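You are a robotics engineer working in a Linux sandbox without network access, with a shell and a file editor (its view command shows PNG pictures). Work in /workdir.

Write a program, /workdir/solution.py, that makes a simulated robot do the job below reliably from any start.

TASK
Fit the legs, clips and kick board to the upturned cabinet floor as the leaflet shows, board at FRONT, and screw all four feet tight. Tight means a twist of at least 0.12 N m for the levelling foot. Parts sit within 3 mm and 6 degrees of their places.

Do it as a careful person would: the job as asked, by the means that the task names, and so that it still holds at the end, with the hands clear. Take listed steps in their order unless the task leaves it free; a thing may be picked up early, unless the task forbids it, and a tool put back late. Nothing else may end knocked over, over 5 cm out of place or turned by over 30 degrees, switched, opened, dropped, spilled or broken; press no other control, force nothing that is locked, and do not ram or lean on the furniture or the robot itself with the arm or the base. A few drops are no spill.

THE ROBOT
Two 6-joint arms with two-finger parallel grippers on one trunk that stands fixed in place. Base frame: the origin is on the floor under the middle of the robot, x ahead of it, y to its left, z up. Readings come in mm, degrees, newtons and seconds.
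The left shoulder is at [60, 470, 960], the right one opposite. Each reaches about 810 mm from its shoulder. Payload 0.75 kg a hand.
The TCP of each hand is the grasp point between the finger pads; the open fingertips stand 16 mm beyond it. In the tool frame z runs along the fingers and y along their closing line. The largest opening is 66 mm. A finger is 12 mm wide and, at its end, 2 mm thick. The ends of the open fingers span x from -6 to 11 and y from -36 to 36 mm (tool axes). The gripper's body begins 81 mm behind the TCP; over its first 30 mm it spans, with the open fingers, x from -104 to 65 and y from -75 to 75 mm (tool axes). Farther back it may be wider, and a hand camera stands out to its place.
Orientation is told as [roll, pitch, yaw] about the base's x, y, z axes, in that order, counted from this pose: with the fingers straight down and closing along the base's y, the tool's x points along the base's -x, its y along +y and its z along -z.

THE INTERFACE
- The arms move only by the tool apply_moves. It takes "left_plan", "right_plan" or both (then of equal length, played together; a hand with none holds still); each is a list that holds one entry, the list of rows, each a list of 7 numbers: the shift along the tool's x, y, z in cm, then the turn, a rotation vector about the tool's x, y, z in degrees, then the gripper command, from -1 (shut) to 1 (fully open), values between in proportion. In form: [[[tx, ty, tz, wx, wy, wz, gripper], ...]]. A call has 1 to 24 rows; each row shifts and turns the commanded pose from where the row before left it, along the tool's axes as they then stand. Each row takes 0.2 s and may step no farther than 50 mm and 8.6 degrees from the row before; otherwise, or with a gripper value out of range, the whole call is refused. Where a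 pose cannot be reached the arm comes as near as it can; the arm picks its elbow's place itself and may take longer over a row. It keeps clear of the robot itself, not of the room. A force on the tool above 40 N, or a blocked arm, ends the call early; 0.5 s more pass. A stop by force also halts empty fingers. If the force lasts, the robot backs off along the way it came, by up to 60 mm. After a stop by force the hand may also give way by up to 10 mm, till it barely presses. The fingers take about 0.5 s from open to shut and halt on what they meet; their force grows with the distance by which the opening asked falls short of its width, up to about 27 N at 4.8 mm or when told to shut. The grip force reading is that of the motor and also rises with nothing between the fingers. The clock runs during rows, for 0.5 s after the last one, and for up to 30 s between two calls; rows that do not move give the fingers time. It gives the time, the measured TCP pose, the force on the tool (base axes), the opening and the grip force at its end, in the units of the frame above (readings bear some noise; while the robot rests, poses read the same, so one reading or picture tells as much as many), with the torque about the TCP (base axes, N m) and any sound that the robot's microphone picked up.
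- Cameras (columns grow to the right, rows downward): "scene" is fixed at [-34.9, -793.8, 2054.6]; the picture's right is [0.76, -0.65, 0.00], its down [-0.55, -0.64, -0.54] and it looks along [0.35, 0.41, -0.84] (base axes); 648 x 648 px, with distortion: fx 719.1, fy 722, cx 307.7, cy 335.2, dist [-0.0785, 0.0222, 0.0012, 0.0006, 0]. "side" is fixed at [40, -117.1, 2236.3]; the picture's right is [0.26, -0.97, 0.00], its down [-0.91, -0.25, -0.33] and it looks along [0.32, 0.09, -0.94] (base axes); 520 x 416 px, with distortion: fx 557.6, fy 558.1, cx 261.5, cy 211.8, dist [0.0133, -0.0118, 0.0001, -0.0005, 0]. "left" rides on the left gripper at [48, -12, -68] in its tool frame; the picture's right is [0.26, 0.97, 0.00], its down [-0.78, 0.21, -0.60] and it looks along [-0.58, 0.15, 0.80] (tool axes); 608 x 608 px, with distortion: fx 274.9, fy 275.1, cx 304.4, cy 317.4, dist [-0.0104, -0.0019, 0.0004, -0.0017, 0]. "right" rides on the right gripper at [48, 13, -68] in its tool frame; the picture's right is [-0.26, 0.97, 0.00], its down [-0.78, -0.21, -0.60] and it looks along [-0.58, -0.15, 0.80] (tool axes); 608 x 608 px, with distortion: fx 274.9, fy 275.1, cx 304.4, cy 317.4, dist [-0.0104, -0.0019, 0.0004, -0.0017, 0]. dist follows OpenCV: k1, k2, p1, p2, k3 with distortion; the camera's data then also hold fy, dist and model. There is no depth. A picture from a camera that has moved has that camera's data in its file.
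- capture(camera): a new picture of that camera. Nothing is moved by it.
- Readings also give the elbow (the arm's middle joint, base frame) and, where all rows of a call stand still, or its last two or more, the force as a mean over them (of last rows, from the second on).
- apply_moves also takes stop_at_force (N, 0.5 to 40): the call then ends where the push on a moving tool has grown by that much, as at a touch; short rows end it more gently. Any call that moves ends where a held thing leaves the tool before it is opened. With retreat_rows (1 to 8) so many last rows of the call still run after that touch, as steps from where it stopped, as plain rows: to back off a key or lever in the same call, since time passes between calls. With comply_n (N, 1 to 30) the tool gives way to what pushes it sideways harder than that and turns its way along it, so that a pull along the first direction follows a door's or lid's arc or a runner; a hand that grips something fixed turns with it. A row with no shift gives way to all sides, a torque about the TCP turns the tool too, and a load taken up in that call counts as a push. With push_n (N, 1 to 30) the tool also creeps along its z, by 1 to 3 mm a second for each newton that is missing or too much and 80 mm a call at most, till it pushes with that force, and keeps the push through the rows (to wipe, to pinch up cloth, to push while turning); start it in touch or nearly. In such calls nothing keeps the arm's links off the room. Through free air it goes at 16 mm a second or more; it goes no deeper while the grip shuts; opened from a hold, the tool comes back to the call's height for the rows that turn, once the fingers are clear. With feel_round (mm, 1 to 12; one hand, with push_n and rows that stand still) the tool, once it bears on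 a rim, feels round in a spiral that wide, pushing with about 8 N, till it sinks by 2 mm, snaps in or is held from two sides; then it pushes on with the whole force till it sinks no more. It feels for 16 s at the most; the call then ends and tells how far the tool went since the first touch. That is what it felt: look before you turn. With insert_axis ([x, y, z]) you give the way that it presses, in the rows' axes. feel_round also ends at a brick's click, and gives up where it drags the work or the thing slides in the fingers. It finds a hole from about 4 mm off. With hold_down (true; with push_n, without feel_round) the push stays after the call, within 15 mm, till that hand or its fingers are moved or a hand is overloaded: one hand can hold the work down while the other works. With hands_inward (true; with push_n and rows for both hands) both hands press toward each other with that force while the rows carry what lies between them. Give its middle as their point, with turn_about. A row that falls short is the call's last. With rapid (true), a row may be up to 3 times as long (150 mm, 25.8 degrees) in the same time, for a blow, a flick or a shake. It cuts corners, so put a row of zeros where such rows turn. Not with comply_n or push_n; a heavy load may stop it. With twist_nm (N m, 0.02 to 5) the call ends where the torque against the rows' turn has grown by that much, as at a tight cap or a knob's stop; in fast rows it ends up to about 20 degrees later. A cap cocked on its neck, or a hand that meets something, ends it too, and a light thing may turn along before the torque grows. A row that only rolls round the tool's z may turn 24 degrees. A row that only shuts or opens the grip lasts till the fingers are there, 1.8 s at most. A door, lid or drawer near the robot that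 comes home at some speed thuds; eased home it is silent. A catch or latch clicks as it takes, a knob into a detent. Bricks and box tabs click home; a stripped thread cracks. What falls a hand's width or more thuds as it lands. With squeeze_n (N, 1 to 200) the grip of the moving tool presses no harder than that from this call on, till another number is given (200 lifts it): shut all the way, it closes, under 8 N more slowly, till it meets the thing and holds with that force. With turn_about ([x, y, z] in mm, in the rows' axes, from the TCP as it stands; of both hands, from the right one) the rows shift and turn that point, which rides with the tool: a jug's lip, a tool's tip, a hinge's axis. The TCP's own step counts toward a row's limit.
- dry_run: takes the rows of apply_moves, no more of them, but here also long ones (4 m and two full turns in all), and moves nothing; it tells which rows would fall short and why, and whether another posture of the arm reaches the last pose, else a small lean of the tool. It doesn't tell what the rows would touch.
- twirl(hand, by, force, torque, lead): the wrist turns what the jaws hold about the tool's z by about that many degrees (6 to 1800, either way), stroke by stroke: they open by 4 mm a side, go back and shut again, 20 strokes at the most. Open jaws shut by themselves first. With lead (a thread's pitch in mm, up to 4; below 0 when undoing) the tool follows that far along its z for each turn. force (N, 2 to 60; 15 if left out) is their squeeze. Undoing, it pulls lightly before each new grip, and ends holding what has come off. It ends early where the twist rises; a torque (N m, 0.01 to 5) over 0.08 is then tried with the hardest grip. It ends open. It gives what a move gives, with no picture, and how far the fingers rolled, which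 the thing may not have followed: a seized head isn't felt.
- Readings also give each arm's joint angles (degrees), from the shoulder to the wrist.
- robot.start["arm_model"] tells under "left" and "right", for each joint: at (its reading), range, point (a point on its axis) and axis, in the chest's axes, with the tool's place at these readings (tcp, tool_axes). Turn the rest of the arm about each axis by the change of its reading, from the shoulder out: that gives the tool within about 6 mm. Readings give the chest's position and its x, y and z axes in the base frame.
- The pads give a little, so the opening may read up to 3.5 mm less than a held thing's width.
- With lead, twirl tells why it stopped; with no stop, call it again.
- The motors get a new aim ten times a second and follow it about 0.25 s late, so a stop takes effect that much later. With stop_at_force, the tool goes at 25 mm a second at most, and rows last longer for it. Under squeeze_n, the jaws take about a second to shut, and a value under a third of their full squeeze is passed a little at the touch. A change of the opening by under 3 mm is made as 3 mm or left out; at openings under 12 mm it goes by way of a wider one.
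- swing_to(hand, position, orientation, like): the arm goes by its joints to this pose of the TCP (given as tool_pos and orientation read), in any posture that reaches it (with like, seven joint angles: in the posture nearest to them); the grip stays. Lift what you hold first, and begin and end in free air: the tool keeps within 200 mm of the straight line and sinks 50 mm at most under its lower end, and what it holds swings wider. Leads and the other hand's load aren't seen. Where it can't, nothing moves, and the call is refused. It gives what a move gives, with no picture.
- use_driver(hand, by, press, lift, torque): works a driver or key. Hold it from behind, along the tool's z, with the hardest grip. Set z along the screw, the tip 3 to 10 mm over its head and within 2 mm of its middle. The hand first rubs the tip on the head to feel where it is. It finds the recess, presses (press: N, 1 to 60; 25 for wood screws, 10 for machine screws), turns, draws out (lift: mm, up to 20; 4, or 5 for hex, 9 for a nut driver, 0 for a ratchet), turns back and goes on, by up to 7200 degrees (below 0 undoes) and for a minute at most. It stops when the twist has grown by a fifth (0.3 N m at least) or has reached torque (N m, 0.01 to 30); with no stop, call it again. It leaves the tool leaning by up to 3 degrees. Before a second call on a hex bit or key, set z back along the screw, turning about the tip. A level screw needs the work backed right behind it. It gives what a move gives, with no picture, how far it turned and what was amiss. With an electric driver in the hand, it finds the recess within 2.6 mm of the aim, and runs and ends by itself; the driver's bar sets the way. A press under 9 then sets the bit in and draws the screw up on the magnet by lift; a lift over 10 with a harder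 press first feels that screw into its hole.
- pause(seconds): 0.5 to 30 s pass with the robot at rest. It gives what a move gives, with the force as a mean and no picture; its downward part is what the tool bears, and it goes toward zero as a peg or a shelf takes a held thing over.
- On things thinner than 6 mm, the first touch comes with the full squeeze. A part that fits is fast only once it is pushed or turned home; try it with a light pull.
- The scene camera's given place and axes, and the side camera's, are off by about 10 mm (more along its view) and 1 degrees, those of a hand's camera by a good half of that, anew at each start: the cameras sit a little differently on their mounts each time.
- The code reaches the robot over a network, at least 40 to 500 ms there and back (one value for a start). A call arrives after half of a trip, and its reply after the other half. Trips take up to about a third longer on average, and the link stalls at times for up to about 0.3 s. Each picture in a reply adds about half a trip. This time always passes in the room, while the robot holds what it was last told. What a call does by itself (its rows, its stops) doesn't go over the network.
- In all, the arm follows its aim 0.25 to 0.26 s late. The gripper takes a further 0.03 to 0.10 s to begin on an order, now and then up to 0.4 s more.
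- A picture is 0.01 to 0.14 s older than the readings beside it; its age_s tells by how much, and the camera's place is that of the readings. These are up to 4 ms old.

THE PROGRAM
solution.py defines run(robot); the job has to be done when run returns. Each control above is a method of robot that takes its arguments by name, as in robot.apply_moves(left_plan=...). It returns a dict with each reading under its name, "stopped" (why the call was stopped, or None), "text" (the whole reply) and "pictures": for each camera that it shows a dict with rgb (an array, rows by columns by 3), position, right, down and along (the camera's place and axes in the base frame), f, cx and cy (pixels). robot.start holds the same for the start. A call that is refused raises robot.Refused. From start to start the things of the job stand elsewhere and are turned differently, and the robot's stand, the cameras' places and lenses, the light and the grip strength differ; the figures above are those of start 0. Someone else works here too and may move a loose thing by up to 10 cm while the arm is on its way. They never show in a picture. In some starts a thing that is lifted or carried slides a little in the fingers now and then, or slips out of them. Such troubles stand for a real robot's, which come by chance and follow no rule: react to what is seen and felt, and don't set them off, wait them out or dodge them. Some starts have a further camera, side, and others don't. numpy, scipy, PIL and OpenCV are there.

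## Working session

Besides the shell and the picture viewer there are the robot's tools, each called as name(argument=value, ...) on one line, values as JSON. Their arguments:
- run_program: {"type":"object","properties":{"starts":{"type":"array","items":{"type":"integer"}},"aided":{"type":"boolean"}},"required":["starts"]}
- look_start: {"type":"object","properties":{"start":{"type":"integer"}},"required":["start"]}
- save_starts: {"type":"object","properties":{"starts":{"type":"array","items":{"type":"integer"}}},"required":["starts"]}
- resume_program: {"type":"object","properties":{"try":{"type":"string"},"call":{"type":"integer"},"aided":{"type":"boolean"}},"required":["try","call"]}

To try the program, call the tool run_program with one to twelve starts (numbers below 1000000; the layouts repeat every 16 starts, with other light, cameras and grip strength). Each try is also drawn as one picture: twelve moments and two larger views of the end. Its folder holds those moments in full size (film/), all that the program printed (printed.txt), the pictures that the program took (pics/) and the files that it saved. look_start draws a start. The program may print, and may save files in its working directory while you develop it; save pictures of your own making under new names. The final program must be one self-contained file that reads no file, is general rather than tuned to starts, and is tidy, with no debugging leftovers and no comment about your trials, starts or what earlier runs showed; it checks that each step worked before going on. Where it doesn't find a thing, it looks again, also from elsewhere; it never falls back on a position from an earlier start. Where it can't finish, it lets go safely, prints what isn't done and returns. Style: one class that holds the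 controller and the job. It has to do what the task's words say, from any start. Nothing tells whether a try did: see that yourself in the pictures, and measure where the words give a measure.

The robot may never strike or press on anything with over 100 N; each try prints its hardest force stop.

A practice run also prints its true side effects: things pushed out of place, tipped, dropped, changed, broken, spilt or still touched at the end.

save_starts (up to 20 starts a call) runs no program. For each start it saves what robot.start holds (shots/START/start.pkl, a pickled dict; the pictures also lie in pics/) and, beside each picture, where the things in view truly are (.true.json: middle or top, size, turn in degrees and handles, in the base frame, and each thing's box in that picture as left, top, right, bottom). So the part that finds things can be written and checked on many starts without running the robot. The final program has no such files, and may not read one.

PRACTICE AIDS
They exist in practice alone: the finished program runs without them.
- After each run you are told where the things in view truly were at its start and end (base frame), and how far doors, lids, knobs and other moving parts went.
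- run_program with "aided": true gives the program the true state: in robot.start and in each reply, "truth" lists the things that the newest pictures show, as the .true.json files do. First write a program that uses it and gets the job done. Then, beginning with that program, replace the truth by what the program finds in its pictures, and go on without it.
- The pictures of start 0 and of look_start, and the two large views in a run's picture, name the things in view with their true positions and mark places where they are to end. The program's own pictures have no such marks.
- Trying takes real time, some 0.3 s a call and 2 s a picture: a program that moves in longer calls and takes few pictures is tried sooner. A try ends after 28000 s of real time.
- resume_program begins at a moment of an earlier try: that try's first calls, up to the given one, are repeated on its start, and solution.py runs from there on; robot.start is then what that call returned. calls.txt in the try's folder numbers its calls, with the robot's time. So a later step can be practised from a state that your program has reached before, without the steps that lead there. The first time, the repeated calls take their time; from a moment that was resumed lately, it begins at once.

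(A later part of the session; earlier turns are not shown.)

```bash
cd /workdir && cat src/30_pictures.py src/32_seeds.py src/35_routes.py src/40_state.py
```

```text
# ---------------------------------------------------------------- pictures

def read_picture(picture):
    u, _, vt = np.linalg.svd(np.array([picture['right'], picture['down'], picture['along']]).T)
    rgb = np.asarray(picture['rgb'], np.float32)
    return Record(image=cv2.GaussianBlur(rgb, (0, 0), 0.7), slopes={},
                  focal=np.array([picture['f'], picture.get('fy', picture['f'])]),
                  centre=np.array([picture['cx'], picture['cy']]),
                  dist=np.array(picture.get('dist', np.zeros(5)), float),
                  told=pose(picture['position'], u @ vt), hidden=np.zeros(rgb.shape[:2], np.uint8))


def project(view, points):
    """Pixels of points that are given in the camera's frame."""
    depth = np.maximum(points[..., 2], 1e-3)
    x, y = np.clip(points[..., 0] / depth, -3, 3), np.clip(points[..., 1] / depth, -3, 3)
    k1, k2, p1, p2, k3 = view.dist
    r = np.minimum(x * x + y * y, 3)
    gain = 1 + r * (k1 + r * (k2 + r * k3))
    return np.stack([x * gain + 2 * p1 * x * y + p2 * (r + 2 * x * x),
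                     y * gain + 2 * p2 * x * y + p1 * (r + 2 * y * y)], -1) * view.focal + view.centre


def rays_of(view, pixels):
    rays = np.concatenate([(pixels - view.centre) / view.focal, np.ones_like(pixels[..., :1])], -1)
    for _ in range(3):
        rays[..., :2] += (pixels - project(view, rays)) / view.focal
    return rays


def sample(image, pixels):
    flat = pixels.reshape(-1, 2).astype(np.float32)
    grid = np.resize(flat, (len(flat) // 1024 + 1, 1024, 2))
    out = cv2.remap(image, grid, None, cv2.INTER_LINEAR, borderMode=cv2.BORDER_REPLICATE)
    return out.reshape(-1, *image.shape[2:])[:len(flat)].reshape(pixels.shape[:-1] + image.shape[2:])


def in_sight(view, pixels, margin=3):
    rows, columns = view.hidden.shape
    u, v = np.round(pixels[..., 0]).astype(int), np.round(pixels[..., 1]).astype(int)
    return ((u >= margin) & (u < columns - margin) & (v >= margin) & (v < rows - margin)
            & (view.hidden[np.clip(v, 0, rows - 1), np.clip(u, 0, columns - 1)] == 0))


def hide_fingers(view, mount, opening):
    for side in (1, -1):
        far, near, far_back, near_back = project(view, apply(inv(mount), (np.array(
            [TIP_FAR, TIP_NEAR, TIP_FAR + 30 * EDGE_FAR, TIP_NEAR + 30 * EDGE_NEAR + (1.5, 1, 0)])
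            + (0, opening / 2, 0)) * (1, side, 1)))
        wedge = [far, near, near + 2000 * unit(near_back - near), far + 2000 * unit(far_back - far)]
        cv2.fillPoly(view.hidden, [np.round(wedge).astype(np.int32)], 1)
    view.hidden = cv2.dilate(view.hidden, np.ones((9, 9), np.uint8))


def cast(scene, rays):
    """Depth, face and index of what each ray meets; a scene lists (kind, pose in the camera).

    A glossy top that is seen at a flat angle may mirror the light, so its colour is vague.
    """
    depth = np.full(len(rays), np.inf)
    face, index = np.full(len(rays), 2 * MATERIALS.index('other')), np.full(len(rays), -1)
    for i, (kind, T) in enumerate(scene):
        origin, turned = inv(T)[:3, 3], rays @ T[:3, :3]
        for solid in SHAPES[kind]:
            t = hit(solid, origin, turned)
            nearer = t < depth
            on_top = origin[2] + t[nearer] * turned[nearer, 2] > solid.lit - 1e-4
            glare = on_top & (-unit(turned[nearer])[:, 2] < GLARE.get(MATERIALS[solid.material], 0))
            depth[nearer], index[nearer] = t[nearer], i
            face[nearer] = np.where(glare, 2 * VAGUE, 2 * solid.material + on_top)
    return depth, face, index


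def normals_of(view, T, points, directions):
    pixels = project(view, apply(T, points))
    along = unit(project(view, apply(T, points + 0.1 * directions)) - pixels)
    return pixels, np.c_[-along[:, 1], along[:, 0]]


def contour(view, scene, i):
    """The visible edges of the scene's i-th thing at which the colour changes."""
    kind, T = scene[i]
    parts = [edges(solid, inv(T)[:3, 3]) for solid in SHAPES[kind]]
    points, directions = (np.vstack(column) for column in zip(*parts))
    own = np.concatenate([np.full(len(p), s.material) for (p, _), s in zip(parts, SHAPES[kind])])
    pixels, normals = normals_of(view, T, points, directions)
    depth = apply(T, points)[:, 2]
    keep = (depth > 15) & in_sight(view, pixels)
    points, pixels, normals, depth, own = (a[keep] for a in (points, pixels, normals, depth, own))
    beside = np.vstack([pixels + step * normals for step in (-0.05, 0.05, -2, 2)])
    reach, face, index = (a.reshape(4, -1) for a in cast(scene, rays_of(view, beside)))
    mine = (index[:2] == i) & (face[:2] // 2 == own) & (np.abs(reach[:2] - depth) < 3)
    weights = CONTRAST[face[2], face[3]]
    keep = (mine.any(0) & (reach[:2].min(0) > depth - 3) & (face // 2 != VAGUE).all(0)
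            & ((weights * CONTRAST[face[0], face[1]]).sum(1) > 0.05)
            & ((face[:2] // 2 == face[2:] // 2) & (index[:2] == index[2:])).all(0))
    return Record(points=points[keep], normals=normals[keep], weights=weights[keep])


def seek(view, pixels, normals, weights, reach):
    """Offset of the best fitting edge along each normal, and its strength (0 where none is)."""
    steps = np.arange(-reach - 2, reach + 2.01, 0.5)
    line = pixels[:, None] + steps[:, None] * normals[:, None]
    along = (normals[:, ::-1] * (1, -1))[:, None]
    colour = sum(sample(view.image, line + k * along) for k in (-1.2, 0, 1.2)) / 3
    level = np.log(colour + 10)
    expected = np.maximum(np.einsum('nsk,nk->ns', level[:, 6:] - level[:, :-6], weights), 0)
    sharpness = np.linalg.norm(colour[:, 4:-2] - colour[:, 2:-4], axis=2)
    score = np.sqrt(expected) * sharpness * in_sight(view, line[:, 3:-3], 1)
    steps = steps[3:-3]
    n = np.arange(len(pixels))
    k = 1 + np.argmax((score * np.exp(-0.5 * (steps / reach) ** 2))[:, 1:-1], 1)
    before, peak, after = (score[n, k + j] for j in (-1, 0, 1))
    shift = np.clip(0.5 * (before - after) / np.minimum(before - 2 * peak + after, -1e-6), -1, 1)
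    return steps[k] + 0.5 * shift, np.where(peak > 0.9 * np.maximum(before, after), expected[n, k], 0)


def edge_support(view, points, normals, weights, blur):
    """For each of many placings of a contour's points: how well the picture's edges match it."""
    if blur not in view.slopes:
        smooth = np.log(cv2.GaussianBlur(view.image, (0, 0), blur) + 10)
        view.slopes[blur] = [cv2.Sobel(smooth, cv2.CV_32F, *d) * (blur / 8) for d in ((1, 0), (0, 1))]
    pixels = project(view, points)
    gx, gy = ((sample(g, pixels) * weights).sum(-1) for g in view.slopes[blur])
    across = gx * normals[:, 0] + gy * normals[:, 1]
    match = across * np.abs(across) / (gx * gx + gy * gy + 0.035 ** 2)
    return (match * in_sight(view, pixels)).mean(-1)


def thinned(outline, count):
    pick = np.linspace(0, len(outline.points) - 1, min(count, len(outline.points))).astype(int)
    return outline.points[pick], outline.normals[pick], outline.weights[pick]


def align(view, T, outline, spread, blurs=(4, 4, 3, 3, 2, 2, 1.5, 1.5)):
    """Random search for the twist after pose T, of about that covariance, that fits the picture."""
    points, normals, weights = thinned(outline, 160)
    rng = np.random.default_rng(0)
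    mean = best = np.zeros(6)
    for blur in blurs:
        tries = np.vstack([best, rng.multivariate_normal(mean, spread, 400, check_valid='ignore')])
        turns = Rotation.from_rotvec(tries[:, 3:], degrees=True).as_matrix()
        moved = apply(T, points @ turns.transpose(0, 2, 1) + tries[:, None, :3])
        support = edge_support(view, moved, normals, weights, blur)
        elite = tries[np.argsort(-support)[:20]]
        best, mean, spread = elite[0], elite.mean(0), 0.2 * spread + 0.8 * np.cov(elite.T)
    return best, support.max()


def edge_rows(view, T, outline, reach):
    """Misses (pixels) of a contour at pose T, their weights, and their change with each point."""
    points = apply(T, outline.points)
    pixels = project(view, points)
    offset, strength = seek(view, pixels, outline.normals, outline.weights, reach)
    slope = np.stack([((project(view, points + 0.01 * e) - pixels) * outline.normals).sum(1) / 0.01
                      for e in np.eye(3)], 1)
    weight = np.minimum(strength / 0.15, 1) / (1 + (offset / (0.3 * reach)) ** 2)
    fits = (strength > 0.05) & (np.abs(offset) < np.clip(0.45 * view.focal[0] / points[:, 2], 1.3, 2))
    return Record(miss=-offset, weight=weight, points=points, slope=slope, fits=fits)


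def twist_rows(rows, frame):
    """Change of the misses with a twist of a frame (its pose in the camera) that carries them."""
    slope = rows.slope @ frame[:3, :3]
    return np.c_[slope, np.radians(np.cross(apply(inv(frame), rows.points), slope))]


def calibrate_mount(views, shut, told_mount):
    """The hand camera's true pose on the tool, and how well it fits the fingers in the views.

    The first view differs from the one with shut fingers only where fingers are or were.
    """
    points, directions, inward = finger_edges(views[0].opening)
    pixels, normals = normals_of(views[0], inv(told_mount), points, directions)
    into = project(views[0], apply(inv(told_mount), points + 0.1 * inward)) - pixels
    normals *= -np.sign((into * normals).sum(1))[:, None]
    outline = Record(points=points, normals=normals, weights=np.full(points.shape, 1 / 3))
    ratio = np.log(views[0].image + 10) - np.log(shut.image + 10)
    changed = np.minimum(np.linalg.norm(ratio - np.median(ratio[:150], (0, 1)), axis=2), 0.4)
    shifts = np.mgrid[-15:15.1:0.8, -15:15.1:0.8, -28:28.1:1.6].reshape(3, -1).T
    pixels = project(views[0], apply(inv(told_mount), points[::3]) - shifts[:, None])
    score = sum(-np.sign(k) * sample(changed, pixels + k * normals[::3]).mean(1) for k in (-6, -2, 2, 6))
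    error = np.r_[shifts[np.argmax(score)], 0, 0, 0]
    prior = 1 / np.array([5, 5, 10, 0.3, 0.3, 0.3]) ** 2
    for reach in (5, 4, 3, 3, 2, 2):
        found = [edge_rows(view, inv(told_mount @ twist(error)), outline, reach) for view in views]
        J = -np.vstack([twist_rows(rows, np.eye(4)) for rows in found])
        weight = np.concatenate([rows.weight for rows in found]) / len(views)
        miss = np.concatenate([rows.miss for rows in found])
        error -= np.linalg.solve(J.T @ (J * weight[:, None]) + np.diag(prior),
                                 J.T @ (weight * miss) + prior * error)
    return told_mount @ twist(error), np.mean([rows.fits for rows in found])


# ---------------------------------------------------------------- where to try a part in a picture

# How a material's lightness, greenness and redness differ from the table's, and by how much they vary.
TONES = dict(table=((0, 0, 0), (0.5, 0.045, 0.2)), black=((-1.0, -0.1, 0), (0.7, 0.14, 0.35)),
             grey=((-0.25, -0.12, -0.07), (0.55, 0.07, 0.22)), panel=((0, -0.05, 0.48), (0.6, 0.12, 0.27)),
             oak=((-0.25, -0.1, 0.6), (0.8, 0.16, 0.42)), red=((-0.3, -0.38, 0.8), (0.9, 0.24, 0.55)),
             blue=((-0.3, -0.2, -0.8), (0.9, 0.25, 0.5)))
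UNSEEN, CELL = np.float32(0.3), 3.0
GRID = np.moveaxis(np.mgrid[200:900:CELL, -700:700:CELL], 0, -1)


def ring(radius, heights, count=12, centre=(0, 0)):
    a = np.linspace(0, 2 * np.pi, count, endpoint=False)
    return np.vstack([np.c_[centre + radius * np.c_[np.cos(a), np.sin(a)], z + 0 * a] for z in heights])


# Of each kind: the turns to try, and groups of its points that should look like a material
# (weight above zero) or should not.
PROBES = {
    'panel': (range(0, 360, 4), [
        ('panel', 0.4, block((-118, -15, 40, 120), (-135, -55, 55, 135), [18])),
        ('black', 0.4, np.vstack([ring(20, [22], 6, socket) for socket in SOCKETS.values()])),
        ('blue', 0.2, ring(3, [18], 3, (-86, 0))),
        ('panel', -0.3, np.vstack([block([-160], (-100, 0, 100), [18]), block((-90, 0, 90), (-165, 165), [18])]))]),
    'board': (range(0, 180, 2), [
        ('oak', 0.5, block((-4, 4), np.linspace(-100, 100, 5), (40, 70, 100))),
        ('oak', 0.4, block((-4, 4), (-141, -132, 132, 141), (40, 100))),
        ('panel', 0.25, block((-26, 26), (-70, -55, 55, 70), [8])),
        ('oak', -0.3, block((-14, 14), np.linspace(-138, 138, 7), [100])),
        ('oak', -0.4, block([0], (-160, -151, 151, 160), (40, 100))),
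        ('panel', -0.25, block((-26, 26), (-95, -82, 82, 95), [8]))]),
    'leg': ([0], [('black', 1.0, np.vstack([ring(18, [18]), ring(12, (35, 55)), ring(9, [78], 8)])),
                  ('black', -0.5, np.vstack([ring(28, [18]), ring(22, [55]), ring(19, [86])]))]),
    'foot': ([0], [('grey', 1.0, np.vstack([ring(21, [33]), ring(10, [33], 6), ring(14, [14], 6)])),
                   ('grey', -0.5, ring(33, [33], 16))]),
    'clip': ([0], [('red', 1.0, ring(18.5, (5, 12), 16)),
                   ('red', -0.5, np.vstack([ring(28, [7]), ring(5, [7], 6)]))]),
}


# The turns about its own axis among which a part's edges decide.
SPINS = dict(board=(0, 180), leg=range(0, 90, 5), clip=range(0, 360, 8))


def on_grid(view, camera, image, z, unseen):
    """The image as it lies on a level plane."""
    points = apply(inv(camera), np.dstack([GRID, z + 0 * GRID[..., 0]]))
    pixels = project(view, points)
    return np.where((points[..., 2] > 20) & in_sight(view, pixels), sample(image, pixels), unseen)


def likenesses(view, camera):
    """For each material, how much each pixel looks like it; the table is the greenest wide patch."""
    red, green, blue = np.moveaxis(np.log(view.image + 10), -1, 0)
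    tone = np.dstack([(red + green + blue) / 3, green - (red + blue) / 2, red - blue])
    patch = np.stack([on_grid(view, camera, tone[..., k].copy(), TABLE_Z, np.nan)[40:160:3, 110:360:3].ravel()
                      for k in range(3)], 1)
    patch = patch[(np.abs(patch[:, 2]) < 0.3) & (patch[:, 1] > 0.02)]
    table = np.median(patch[patch[:, 1] >= np.median(patch[:, 1])], 0) if len(patch) else (4.87, 0.11, 0)
    return {material: (1 / (1 + (((tone - table - middle) / spread) ** 2).sum(2) ** 3)).astype(np.float32)
            for material, (middle, spread) in TONES.items()}


def covered(view, scene):
    """The pixels at which the scene's things stand."""
    rows, columns = view.hidden.shape
    pixels = np.moveaxis(np.mgrid[2:rows:4, 2:columns:4][::-1], 0, -1).astype(float)
    index = cast(scene, rays_of(view, pixels.reshape(-1, 2)))[2].reshape(pixels.shape[:2])
    return cv2.resize((index >= 0).astype(np.uint8), (columns, rows), interpolation=cv2.INTER_NEAREST) > 0


def seeds(view, camera, likeness, kind, floor):
    """The upright poses at which the colours look most like such a thing; floor holds the grid's heights."""
    yaws, groups = PROBES[kind]
    layers = {(material, z): on_grid(view, camera, likeness[material], floor + z, UNSEEN)
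              for material, _, points in groups for z in np.unique(points[:, 2])}
    best, turn = np.zeros(floor.shape, np.float32), np.zeros(floor.shape)
    for yaw in yaws:
        score = sum(np.float32(weight / len(points)) * sum(
            np.roll(layers[material, z], (-round(x / CELL), -round(y / CELL)), (0, 1))
            for x, y, z in points @ rot_z(yaw).T) for material, weight, points in groups)
        best, turn = np.maximum(best, score), np.where(score > best, yaw, turn)
    peaks = np.argwhere((best == cv2.dilate(best, np.ones((15, 15)))) & (best > 0.42))
    return [upright((*GRID[i, j], floor[i, j]), turn[i, j])
            for i, j in sorted(peaks, key=lambda peak: -best[tuple(peak)])]


# ---------------------------------------------------------------- routes

DETOUR = 5.0


def crowding(room):
    return ((9 / room.clip(0.5)) ** 2 - (9 / 40) ** 2).sum(0)


def cheapest_route(costs):
    """From the cost of each hold at each place (start, goal, others): the least cost of up to
    three carries, the hold of the first one, and the places at which the thing is set down."""
    to_go, routes, options = costs[1], [[]] * costs.shape[1], []
    for _ in range(3):
        hold = np.argmin(costs[0] + to_go)
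        options.append((costs[0, hold] + to_go[hold], hold, routes[hold]))
        onward = np.argmin(costs + to_go, 1)
        total = costs + (costs + to_go).min(1)[:, None] + DETOUR
        total[:2] = np.inf
        to_go, routes = total.min(0), [[k] + routes[onward[k]] for k in np.argmin(total, 0)]
    return min(options, key=lambda option: option[0])


# ---------------------------------------------------------------- the controller and the job

class Setback(Exception):
    """A step that didn't work out."""


# Spread of an arm's errors: shift of its base, offsets of its joints, their flex under gravity,
# a fixed twist of the tool, and a twist that changes from place to place.
LOCAL_SPREAD = np.array([1.0, 1.0, 1.0, 0.25, 0.25, 0.25])
ARM_SPREAD = np.r_[3, 3, 3, 1, 1.2, 1.5, 2, 2, 2, 0.7, 0.7, 1.5, 2, 2, 2, 1, 1, 1, LOCAL_SPREAD]

# How far one picture is trusted: the weight of an edge point, the least error that it leaves in
# a thing's pose, the fewest points that count and the least share of them that must fit.
EDGE_WEIGHT = 1.0
SHAPE_SPREAD = np.array([0.15, 0.15, 0.25, 0.15, 0.15, 0.15])
FEW_POINTS, POOR_FIT, GOOD_FIT = 20, 0.35, 0.68

# How many things of each kind there are, in the order in which they are looked for.
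COUNTS = dict(panel=1, board=1, leg=4, foot=4, clip=2)

# By how much a thing may have moved: unnoticed between two looks, when pushed, and when it slid
# in the fingers (along the tool's axes).
AT_REST, PUSHED = (0.1, 0.1, 0, 0, 0, 0.05), (7, 7, 0, 0, 0, 4)
HELD, SLID = (0.1, 0.02, 0.1, 0.05, 0.2, 0.05), (4, 0.2, 4, 0.5, 8, 0.5)

# How closely each part keeps to its place once it is in.
SEATED = dict(leg=(0.3, 0.3, 0.1, 0.3, 0.3, 1), clip=(0.6, 0.6, 0.1, 0.3, 0.3, 20),
              board=(3, 5, 0.1, 0.5, 0.1, 3), foot=(0.5, 0.5, 3, 0.5, 0.5, 1000))

# Poses from which the left hand, and mirrored the right one, views the table: place, heading, tilt.
SURVEY = [((400, 170, 1020), -30, -5), ((470, 330, 990), -15, 5), ((520, 220, 970), -10, 25),
          ((420, 80, 980), 0, 20)]
SEARCH = SURVEY + [((x, y, 990), -10, 0) for y in (100, 230, 360, 490) for x in (380, 490, 570) if x - y < 450]

# Where a part is tried when it doesn't go in as seen: shifts (mm) and turns (degrees).
RETRIES = [(0, 0, 0), (0, 0, 0), (0, 0, 1), (0, 0, -1), (1, 0, 0), (-1, 0, 0), (0, 1, 0), (0, -1, 0)]

# The squeeze (N) at which the pads slip on a tight foot before the panel turns, and the twist
# (N m) that tells that it is tight.
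SQUEEZE, TIGHT = 7, 0.2


class Fitter:
    def __init__(self, robot):
        self.robot, self.reading = robot, robot.start
        self.covariance = np.zeros((0, 0))
        self.things, self.bare = [], np.zeros(GRID.shape[:2], np.uint8)
        self.arms = [self.new_arm(side) for side in ('left', 'right')]
        self.steps = [Record(kind=kind, name=' '.join(socket + (kind,)), place=seat(kind, socket), thing=None,
                             done=False, failures=0) for kind, socket in ORDER]

    # ------------------------------------------------------------ what is known

    def new_slots(self, spread):
        start = len(self.covariance)
        self.covariance = np.pad(self.covariance, (0, len(spread)))
        self.covariance[start:, start:] = np.diag(np.square(spread))
        return slice(start, start + len(spread))

    def new_arm(self, side):
        start = self.robot.start
        shoulder = np.add(start['chest position'], start['arm_model'][side]['point'][1])
        mount = inv(self.read_pose(side)) @ read_picture(start['pictures'][side]).told
        return Record(kind='arm', side=side, shoulder=shoulder, slots=self.new_slots(ARM_SPREAD),
                      errors=np.zeros(len(ARM_SPREAD)), q=inverse(shoulder, self.read_pose(side)),
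                      told_mount=mount, mount=mount, command=None, opening=FULL_OPENING, held=None,
                      trim=np.zeros((2, 6)), outward=np.sign(shoulder[1]), parked=False)

    def new_thing(self, kind, T, spread, parent=None):
        """A thing at pose T on its parent: the room (None), the panel or an arm."""
        thing = Record(kind=kind, slots=self.new_slots(spread), parent=parent, local=T, fitted=False,
                       share=0.0, points=0, doubt=0)
        self.things.append(thing)
        return thing

    def forget(self, thing):
        self.things = [other for other in self.things if other is not thing]

    def snapshot(self):
        return (self.covariance.copy(), list(self.things),
                [(body, dict(vars(body))) for body in self.arms + self.things])

    def restore(self, snapshot):
        self.covariance, self.things = snapshot[0].copy(), list(snapshot[1])
        for body, fields in snapshot[2]:
            vars(body).update(fields)

    def all_of(self, kind):
        return [thing for thing in self.things if thing.kind == kind]

    @property
    def panel(self):
        return self.all_of('panel')[0]

    def read_pose(self, side):
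        axes = Rotation.from_euler('xyz', self.reading[side + '_orientation'], degrees=True)
        return pose(self.reading[side + '_tool_pos'], axes.as_matrix() @ FINGERS_DOWN)

    def true_tool(self, arm, q, errors=None):
        e = arm.errors if errors is None else errors
        q = q + e[3:9]
        q[[1, 2, 4]] += e[9:12] * levers(arm.shoulder, q, 120)[[1, 2, 4]] / (0.5, 0.3, 0.08)
        return forward(arm.shoulder + e[:3], q) @ twist(e[12:18] + e[18:])

    def joints_for(self, arm, T):
        """The joint readings at which the tool truly has this pose."""
        q = inverse(arm.shoulder, T, REACH + 5)
        for _ in range(3):
            q = inverse(arm.shoulder, T @ inv(self.true_tool(arm, q)) @ forward(arm.shoulder, q), REACH + 5)
        return q

    def pose_of(self, body):
        if body.kind == 'arm':
            return self.true_tool(body, body.q)
        return body.local if body.parent is None else self.pose_of(body.parent) @ body.local

    def errors_of(self, body):
        """The twist of a body in its own frame for each unit of the filter's state."""
        E = np.zeros((6, len(self.covariance)))
        if body.kind == 'arm':
            back = inv(self.pose_of(body))
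            E[:, body.slots] = np.transpose([
                untwist(back @ self.true_tool(body, body.q, body.errors + step)) / 0.01
                for step in 0.01 * np.eye(len(body.errors))])
        else:
            E[:, body.slots] = np.eye(6)
            if body.parent is not None:
                E += adjoint(inv(body.local)) @ self.errors_of(body.parent)
        return E

    def errors_between(self, thing, other):
        """The same for a thing as it is seen from another body, or from the room."""
        if other is None:
            return self.errors_of(thing)
        return (self.errors_of(thing)
                - adjoint(inv(self.pose_of(thing)) @ self.pose_of(other)) @ self.errors_of(other))

    def nudge(self, change):
        for arm in self.arms:
            arm.errors = arm.errors + change[arm.slots]
        for thing in self.things:
            thing.local = thing.local @ twist(change[thing.slots])

    def loosen(self, thing, spread, axes=None):
        """The thing may have moved by about this much, along its own axes or the given ones."""
        turn = np.eye(6) if axes is None else adjoint(inv(self.pose_of(thing)) @ axes)
        self.covariance[thing.slots, thing.slots] += turn @ np.diag(np.square(spread)) @ turn.T

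    def reparent(self, thing, parent):
        change = np.eye(len(self.covariance))
        change[thing.slots] = self.errors_between(thing, parent)
        T = self.pose_of(thing)
        thing.parent, thing.local = parent, T if parent is None else inv(self.pose_of(parent)) @ T
        self.covariance = change @ self.covariance @ change.T

    def turn(self, thing, angle):
        """Takes the thing to be turned about its own axis by about this angle."""
        change, turn = np.eye(len(self.covariance)), upright((0, 0, 0), angle)
        change[thing.slots, thing.slots] = adjoint(inv(turn))
        thing.local, self.covariance = thing.local @ turn, change @ self.covariance @ change.T
        if angle != 180:
            self.loosen(thing, (0.3, 0.3, 0, 0, 0, 4))

    def constrain(self, thing, misses, spread):
        """Takes in that these functions of the thing's pose on its parent are about zero."""
        now = np.array(misses(thing.local))
        H = np.zeros((len(now), len(self.covariance)))
        H[:, thing.slots] = np.transpose([(misses(thing.local @ twist(step)) - now) / 0.01
                                          for step in 0.01 * np.eye(6)])
        P = self.covariance
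        gain = P @ H.T @ np.linalg.inv(H @ P @ H.T + np.diag(np.square(spread)))
        self.covariance = P - gain @ H @ P
        self.nudge(-gain @ now)

    def moved_to(self, arm, read):
        """Takes in a new reading; the farther the arm went, the less of its local error stays."""
        step = untwist(inv(forward(arm.shoulder, arm.q)) @ read)
        kept = np.exp(-np.linalg.norm(step[:3]) / 150 - np.linalg.norm(step[3:]) / 30 - 0.01)
        local = slice(arm.slots.stop - 6, arm.slots.stop)
        arm.q = inverse(arm.shoulder, read)
        arm.errors[-6:] *= kept
        self.covariance[local] *= kept
        self.covariance[:, local] *= kept
        self.covariance[local, local] += (1 - kept ** 2) * np.diag(LOCAL_SPREAD ** 2)
```

```bash
cd /workdir && cat src/50_motion.py src/60_seeing.py
```

```text
    # ------------------------------------------------------------ moving

    def note(self, arm, reply):
        self.reading = reply
        self.moved_to(arm, self.read_pose(arm.side))

    def width(self, arm):
        return self.reading[arm.side + '_width']

    def slack(self, arm, q, sense=0, push=0):
        """By how much the joints' aims must lead them: against sag, friction and a push down."""
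        lever = levers(arm.shoulder, q, 120)
        lead = SAG * lever + (FRICTION + FRICTION_BY_LOAD * np.abs(lever)) * sense
        lead += np.where(sense > 0, arm.trim[1], np.where(sense < 0, arm.trim[0], arm.trim.mean(0)))
        return lead + push * levers(arm.shoulder, q) / STIFFNESS

    def take_over(self, arm):
        """Makes the commanded pose known by commanding the pose that the arm has."""
        T = forward(arm.shoulder, arm.q + self.slack(arm, arm.q))
        angles = Rotation.from_matrix(T[:3, :3] @ FINGERS_DOWN).as_euler('xyz', degrees=True)
        arm.command = T
        try:
            self.note(arm, self.robot.swing_to(hand=arm.side, position=T[:3, 3].tolist(),
                                               orientation=angles.tolist()))
        except self.robot.Refused:
            arm.command = self.read_pose(arm.side)

    def send(self, arm, steps, **options):
        """Commands pairs of joint aims and finger opening; False if the robot broke off."""
        rows, arm.parked = [], False
        for aim, opening in steps:
            start, goal = arm.command, forward(arm.shoulder, aim)
            step = untwist(inv(start) @ goal)
            count = int(max(np.linalg.norm(step[:3]) / 49, np.linalg.norm(step[3:]) / 8.5)) + 1
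            for k in range(1, count + 1):
                T = between(start, goal, k / count)
                row = untwist(inv(arm.command) @ T) / (10, 10, 10, 1, 1, 1)
                rows.append(row.tolist() + [float(2 * opening / FULL_OPENING - 1)])
                arm.command, arm.opening = T, opening
        for k in range(0, len(rows), 24):
            self.note(arm, self.robot.apply_moves(**{arm.side + '_plan': [rows[k:k + 24]]}, **options))
            stopped = self.reading['stopped']
            broke_off = bool(stopped) or any('out of reach' in key for key in self.reading)
            if broke_off:
                self.take_over(arm)
            self.check_grip(arm)
            if stopped and 'twist_nm' not in options:
                raise Setback(stopped)
            if broke_off:
                return False
        return True

    def check_grip(self, arm):
        thing = arm.held
        if thing and self.width(arm) < PARTS[thing.kind].widths[0]:
            arm.held, thing.doubt = None, 1
            self.forget(thing)
            raise Setback(f'a {thing.kind} slipped out of the fingers')

    def aims(self, arm, path, start):
        """Aims that lead the joints along a path, and the way that each joint went last."""
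        aims, sense = [], np.zeros(6)
        for q in path:
            going = np.abs(q - start) > 0.04
            sense, start = np.where(going, np.sign(q - start), sense), np.where(going, q, start)
            aims.append(q + self.slack(arm, q, sense))
        return aims, sense

    def follow(self, arm, path, opening=None, free=True, **options):
        """Moves along joint positions and rests at the last; in free air it learns the friction."""
        opening = arm.opening if opening is None else opening
        aims, sense = self.aims(arm, path, arm.q)
        aims += [aims[-1], path[-1] + self.slack(arm, path[-1])]
        steps = [(arm.q + self.slack(arm, arm.q), opening)] * (opening > arm.opening)
        start = arm.q
        if not self.send(arm, steps + [(aim, opening) for aim in aims], **options):
            return False
        record(arm, start, path, sense, free)
        if free:
            arm.trim += LEARNING * np.clip(path[-1] - arm.q, -1, 1) * [sense < 0, sense > 0]
        return True

    def line(self, arm, start, goal, step=30):
        """Joint positions along a straight move of the tool."""
        move = untwist(inv(start) @ goal)
        count = int(max(np.linalg.norm(move[:3]) / step, np.linalg.norm(move[3:]) / 6)) + 1
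        return [self.joints_for(arm, between(start, goal, k / count)) for k in range(1, count + 1)]

    def arc(self, arm, start, goal):
        """Joint positions along a move in which all joints turn evenly."""
        poses = [forward(arm.shoulder, q) for q in np.linspace(start, goal, 9)]
        steps = np.array([untwist(inv(A) @ B) for A, B in zip(poses, poses[1:])])
        longest = 8 * np.linalg.norm(steps.reshape(-1, 2, 3), axis=2).max(0)
        count = int(max(*longest / (40, 7), np.abs(goal - start).max() / 12)) + 1
        return list(np.linspace(start, goal, count + 1)[1:])

    def set_fingers(self, arm, opening, **options):
        aim = arm.q + self.slack(arm, arm.q)
        self.send(arm, [(aim, opening)] * 3, **options)

    def shift(self, arm, T, step=30, **options):
        return self.follow(arm, self.line(arm, self.pose_of(arm), T, step), **options)

    def miss(self, arm, T):
        """How far the tool is from a pose: sideways, upward and in angle."""
        now = self.pose_of(arm)
        return (np.linalg.norm(now[:2, 3] - T[:2, 3]), now[2, 3] - T[2, 3],
                np.linalg.norm(untwist(inv(now) @ T)[3:]))

    def settle(self, arm, T, sideways=0.8, upward=2.0, angle=1.0):
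        """Repeats a short move until the soft joints have truly come to the pose."""
        for _ in range(6):
            off, above, turned = self.miss(arm, T)
            log('   settle', np.array([off, above, turned]))
            if off < sideways and abs(above) < upward and turned < angle:
                return
            self.shift(arm, T, 10, free=max(off, abs(above)) < 8)
        if max(off, abs(above)) > 5:
            raise Setback('the hand is held up')

    def sink(self, arm, T):
        """Goes down to a pose in stages, so that anything in the way is met gently."""
        height = self.miss(arm, T)[1]
        for left in np.linspace(height, 0, int(abs(height) / 24) + 2)[1:]:
            self.shift(arm, raised(T, left), 10, free=False)
            if self.miss(arm, T)[1] > left + 6:
                self.shift(arm, raised(T, left), 10, free=False)
            if self.miss(arm, T)[1] > left + 6:
                raise Setback('something is in the way of the hand')

    def rise(self, arm, height):
        self.shift(arm, raised(self.pose_of(arm), height), 10, free=False)

    def press(self, arm, T, force):
        """Sinks to a pose and pushes there with about this force; gives the height that is left."""
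        path = self.line(arm, self.pose_of(arm), T, 4)
        aims, sense = self.aims(arm, path, arm.q)
        pushes = np.linspace(0, force, int(force / 3) + 2)[1:].tolist() + [force] * 2
        aims += [path[-1] + self.slack(arm, path[-1], sense, push) for push in pushes]
        self.send(arm, [(aim, arm.opening) for aim in aims])
        log('   pressed', np.array(self.miss(arm, T)), self.reading[arm.side + '_force'])
        return self.miss(arm, T)[1]

    # ------------------------------------------------------------ seeing

    def capture(self, arm):
        view = read_picture(self.robot.capture(camera=arm.side)['pictures'][arm.side])
        view.read, view.opening = view.told @ inv(arm.told_mount), self.width(arm)
        return view

    def camera(self, arm):
        return self.pose_of(arm) @ arm.mount

    def scene(self, arm, things=None):
        back = inv(self.camera(arm))
        return [(thing.kind, back @ self.pose_of(thing)) for thing in (self.things if things is None else things)]

    def outline(self, arm, view, thing):
        """The thing's pose in the camera and its visible edges."""
        others = [other for other in self.things
                  if other is not thing and (other.fitted or other.doubt == 0)]
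        scene = self.scene(arm, [thing] + others) + [('table', inv(self.camera(arm)) @ pose((0, 0, TABLE_Z)))]
        return scene[0][1], contour(view, scene, 0)

    def correct(self, arm, view, chosen):
        """Moves all poses until the outlines of the chosen things fit, and notes how well they do."""
        size = len(self.covariance)
        change, spread, visible = np.zeros(size), self.covariance, []
        for thing in chosen:
            T, outline = self.outline(arm, view, thing)
            thing.points = 0
            if len(outline.points) < FEW_POINTS:
                continue
            J, E = twist_rows(edge_rows(view, T, outline, 1), T), self.errors_between(thing, arm)
            visible.append(Record(thing=thing, errors=E))
            S = E @ spread @ E.T
            if np.mean((J @ S * J).sum(1)) > 1.5 ** 2:
                step, support = align(view, T, outline, 2 * S)
                if support > 0.25:
                    A = 30 * J.T @ J / len(J)
                    gain = spread @ E.T @ np.linalg.solve(np.eye(6) + A @ S, A)
                    self.nudge(gain @ step)
                    change, spread = change + gain @ step, spread - gain @ E @ spread
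        for k, reach in enumerate((4, 4, 3, 2.5, 2.5, 2.5)):
            information, pull = np.zeros((size, size)), np.zeros(size)
            for item, (_, T) in zip(visible, self.scene(arm, [item.thing for item in visible])):
                if k % 3 == 0:
                    item.outline, item.thing.points = self.outline(arm, view, item.thing)[1], 0
                if len(item.outline.points) >= FEW_POINTS:
                    rows, E = edge_rows(view, T, item.outline, reach), item.errors
                    J = twist_rows(rows, T)
                    weighted = J.T * rows.weight * EDGE_WEIGHT
                    limit = np.linalg.inv(np.eye(6) + weighted @ J * SHAPE_SPREAD ** 2)
                    information += E.T @ limit @ weighted @ J @ E
                    pull -= E.T @ limit @ weighted @ rows.miss
                    item.thing.share, item.thing.points = rows.fits.mean(), len(J)
            spread = np.linalg.solve(np.eye(size) + self.covariance @ information, self.covariance)
            step = spread @ (pull + information @ change) - change
            self.nudge(step)
            change += step
        self.covariance = (spread + spread.T) / 2

    def fit(self, arm, view):
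        """Corrects the filter by a picture, leaving out the things that don't fit it."""
        before, chosen, poor = self.snapshot(), self.things, []
        while True:
            self.correct(arm, view, chosen)
            worse = [(thing, thing.share, thing.points) for thing in chosen if self.missed(thing)]
            if not worse:
                return
            chosen, poor = [thing for thing in chosen if self.seen(thing)], poor + worse
            self.restore(before)
            for thing in self.things:
                thing.points = 0
            for thing, share, points in poor:
                thing.share, thing.points = share, points

    def seen(self, thing):
        return thing.points > 0 and thing.share >= POOR_FIT

    def missed(self, thing):
        return thing.points > 0 and thing.share < POOR_FIT

    def merit(self, arm, view, thing):
        """Edge points that fit count for a pose, and those that don't count against it."""
        T, outline = self.outline(arm, view, thing)
        return (edge_rows(view, T, outline, 2.5).fits - 0.6).sum() if len(outline.points) else 0.0

    def best_turn(self, arm, view, thing):
        """The turn about its own axis at which a part's edges fit clearly better, else 0."""
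        start, angles, merits = thing.local, SPINS.get(thing.kind, [0]), []
        for angle in angles:
            thing.local = start @ upright((0, 0, 0), angle)
            merits.append(self.merit(arm, view, thing))
        thing.local = start
        return angles[np.argmax(merits)] if max(merits) > merits[0] + 1.5 else 0

    def floor(self):
        """The height of the table or the panel at each cell of the grid."""
        height = np.full(GRID.shape[:2], TABLE_Z)
        for panel in self.all_of('panel'):
            local = apply(inv(self.pose_of(panel)), np.dstack([GRID, height]))
            height[(np.abs(local[..., :2]) < BOUNDS['panel'].high[:2]).all(2)] += PANEL_TOP
        return height

    def try_seed(self, arm, view, kind, T):
        """Adds a thing near pose T if its outline fits the picture there; a first board has a rest."""
        before, board = self.snapshot(), kind == 'board'
        thing = self.new_thing(kind, inv(self.pose_of(arm)) @ T, (3, 7 if board else 3, 3, 5, 5, 4), arm)
        self.loosen(thing, (0, 0, 25, 0, 0, 0), facing(T[:3, 3], self.camera(arm)[:3, 3]))
        self.reparent(thing, None)
        self.constrain(thing, lambda U: (U[2, 3] - T[2, 3], U[2, 0], U[2, 1]), (6 if board else 0.05, 0.001, 0.001))
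        new = [thing]
        if board and not self.all_of('rest'):
            new.append(self.new_thing('rest', pose((0, 0, -REST_HEIGHT)), (1, 2, 0.1, 0, 0, 0.5), thing))
            self.reparent(new[1], None)
            self.constrain(new[1], lambda U: [U[2, 3] - TABLE_Z], [0.1])
        prior = self.snapshot()
        self.correct(arm, view, new)
        turn = self.best_turn(arm, view, thing) if thing.points and thing.share > 0.25 else 0
        if turn:
            turn += yaw_of(thing.local) - yaw_of(T)
            self.restore(prior)
            self.turn(thing, turn)
            self.correct(arm, view, new)
        log('    seed', kind, T[:2, 3], thing.share, thing.points)
        if thing.points >= 50 and thing.share > GOOD_FIT:
            return thing
        self.restore(before)

    def find(self, arm, view, kinds):
        """Looks for more things of these kinds; each takes the place of one that was missed."""
        likeness = likenesses(view, self.camera(arm))
        self.bare |= on_grid(view, self.camera(arm), likeness['table'], TABLE_Z, 0) > 0.7
        for kind in kinds:
            known = [thing for thing in self.things if thing.doubt == 0 and thing.kind != 'panel']
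            scene = self.scene(arm, known) + [('leaflet', T @ LEAFLET) for _, T in self.scene(arm, self.all_of('panel'))]
            if kind == 'board':
                scene += self.scene(arm, self.all_of('panel'))
            mask = covered(view, scene) & (kind != 'panel')
            masked = {material: np.where(mask, UNSEEN, image) for material, image in likeness.items()}
            floor = np.full(GRID.shape[:2], TABLE_Z) if kind in ('panel', 'board') else self.floor()
            for T in seeds(view, self.camera(arm), masked, kind, floor)[:COUNTS[kind] + 2]:
                if sum(thing.doubt == 0 for thing in self.all_of(kind)) >= COUNTS[kind] + (COUNTS[kind] > 1):
                    break
                if kind == 'panel' or self.may_stand(kind, T):
                    thing = self.try_seed(arm, view, kind, raised(T, REST_HEIGHT * (kind == 'board')))
                    if thing:
                        self.welcome(thing)

    def may_stand(self, kind, T):
        """Whether a part can be there: within reach, and not inside another one."""
        middle = apply(T, [(0, 0, 12)])
        return (min(np.linalg.norm(middle - arm.shoulder) for arm in self.arms) < 850
                and all(gaps(thing.kind, self.pose_of(thing), middle)[0] > 8
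                        for thing in self.things if thing.doubt == 0 and thing.kind != 'rest'))

    def welcome(self, thing):
        """Lets a newly found thing replace the nearest one of its kind that was missed."""
        T = self.pose_of(thing)
        rivals = sorted(((np.linalg.norm(self.pose_of(other)[:2, 3] - T[:2, 3]), k, other)
                         for k, other in enumerate(self.all_of(thing.kind)) if other.doubt and not other.fitted))
        if rivals and (rivals[0][0] < 30 or len(self.all_of(thing.kind)) > COUNTS[thing.kind]):
            for child in self.things:
                if child.parent is rivals[0][2]:
                    child.parent = thing
            self.forget(rivals[0][2])

    def reconsider(self, arm, view, prior, thing, gain, change):
        """Fits the picture anew after a change to the prior, which stays if the thing gains that much."""
        unchanged, merit = self.snapshot(), self.merit(arm, view, thing)
        self.restore(prior)
        change()
        changed = self.snapshot()
        self.fit(arm, view)
        log('    again', thing.kind, gain, merit, self.merit(arm, view, thing), thing.share)
        if self.seen(thing) and thing.share > 0.55 and self.merit(arm, view, thing) > merit + gain:
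            return changed
        self.restore(unchanged)
        return prior

    def study(self, arm, view, search=()):
        """Takes in a picture: follows the things that moved a little and looks for those that are gone."""
        self.moved_to(arm, view.read)
        hide_fingers(view, arm.mount, view.opening)
        loose = [thing for thing in self.things if not thing.fitted]
        for thing in loose:
            self.loosen(thing, *((HELD, self.pose_of(arm)) if thing is arm.held else (AT_REST,)))
        prior = self.snapshot()
        self.fit(arm, view)
        for thing in loose:
            if thing.kind in SPINS and self.seen(thing) and (thing.kind == 'leg' or thing is not arm.held and thing.share < 0.85):
                turn = self.best_turn(arm, view, thing)
                if turn:
                    prior = self.reconsider(arm, view, prior, thing, 1, lambda: self.turn(thing, turn))
            if thing.points >= 40 and thing.share < GOOD_FIT:
                moved = (SLID, self.pose_of(arm)) if thing is arm.held else (PUSHED,)
                prior = self.reconsider(arm, view, prior, thing, 0.15 * thing.points, lambda: self.loosen(thing, *moved))
        for thing in self.things:
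            thing.doubt = 0 if self.seen(thing) else thing.doubt + (self.missed(thing) and thing.points >= 40)
        gone = {thing.kind for thing in loose if thing.doubt and thing.points and thing is not arm.held}
        kinds = [kind for kind in COUNTS if kind in gone or kind in search]
        if kinds:
            self.find(arm, view, kinds)

    def look(self, arm, search=()):
        view = self.capture(arm)
        self.study(arm, view, search)
        return view
```

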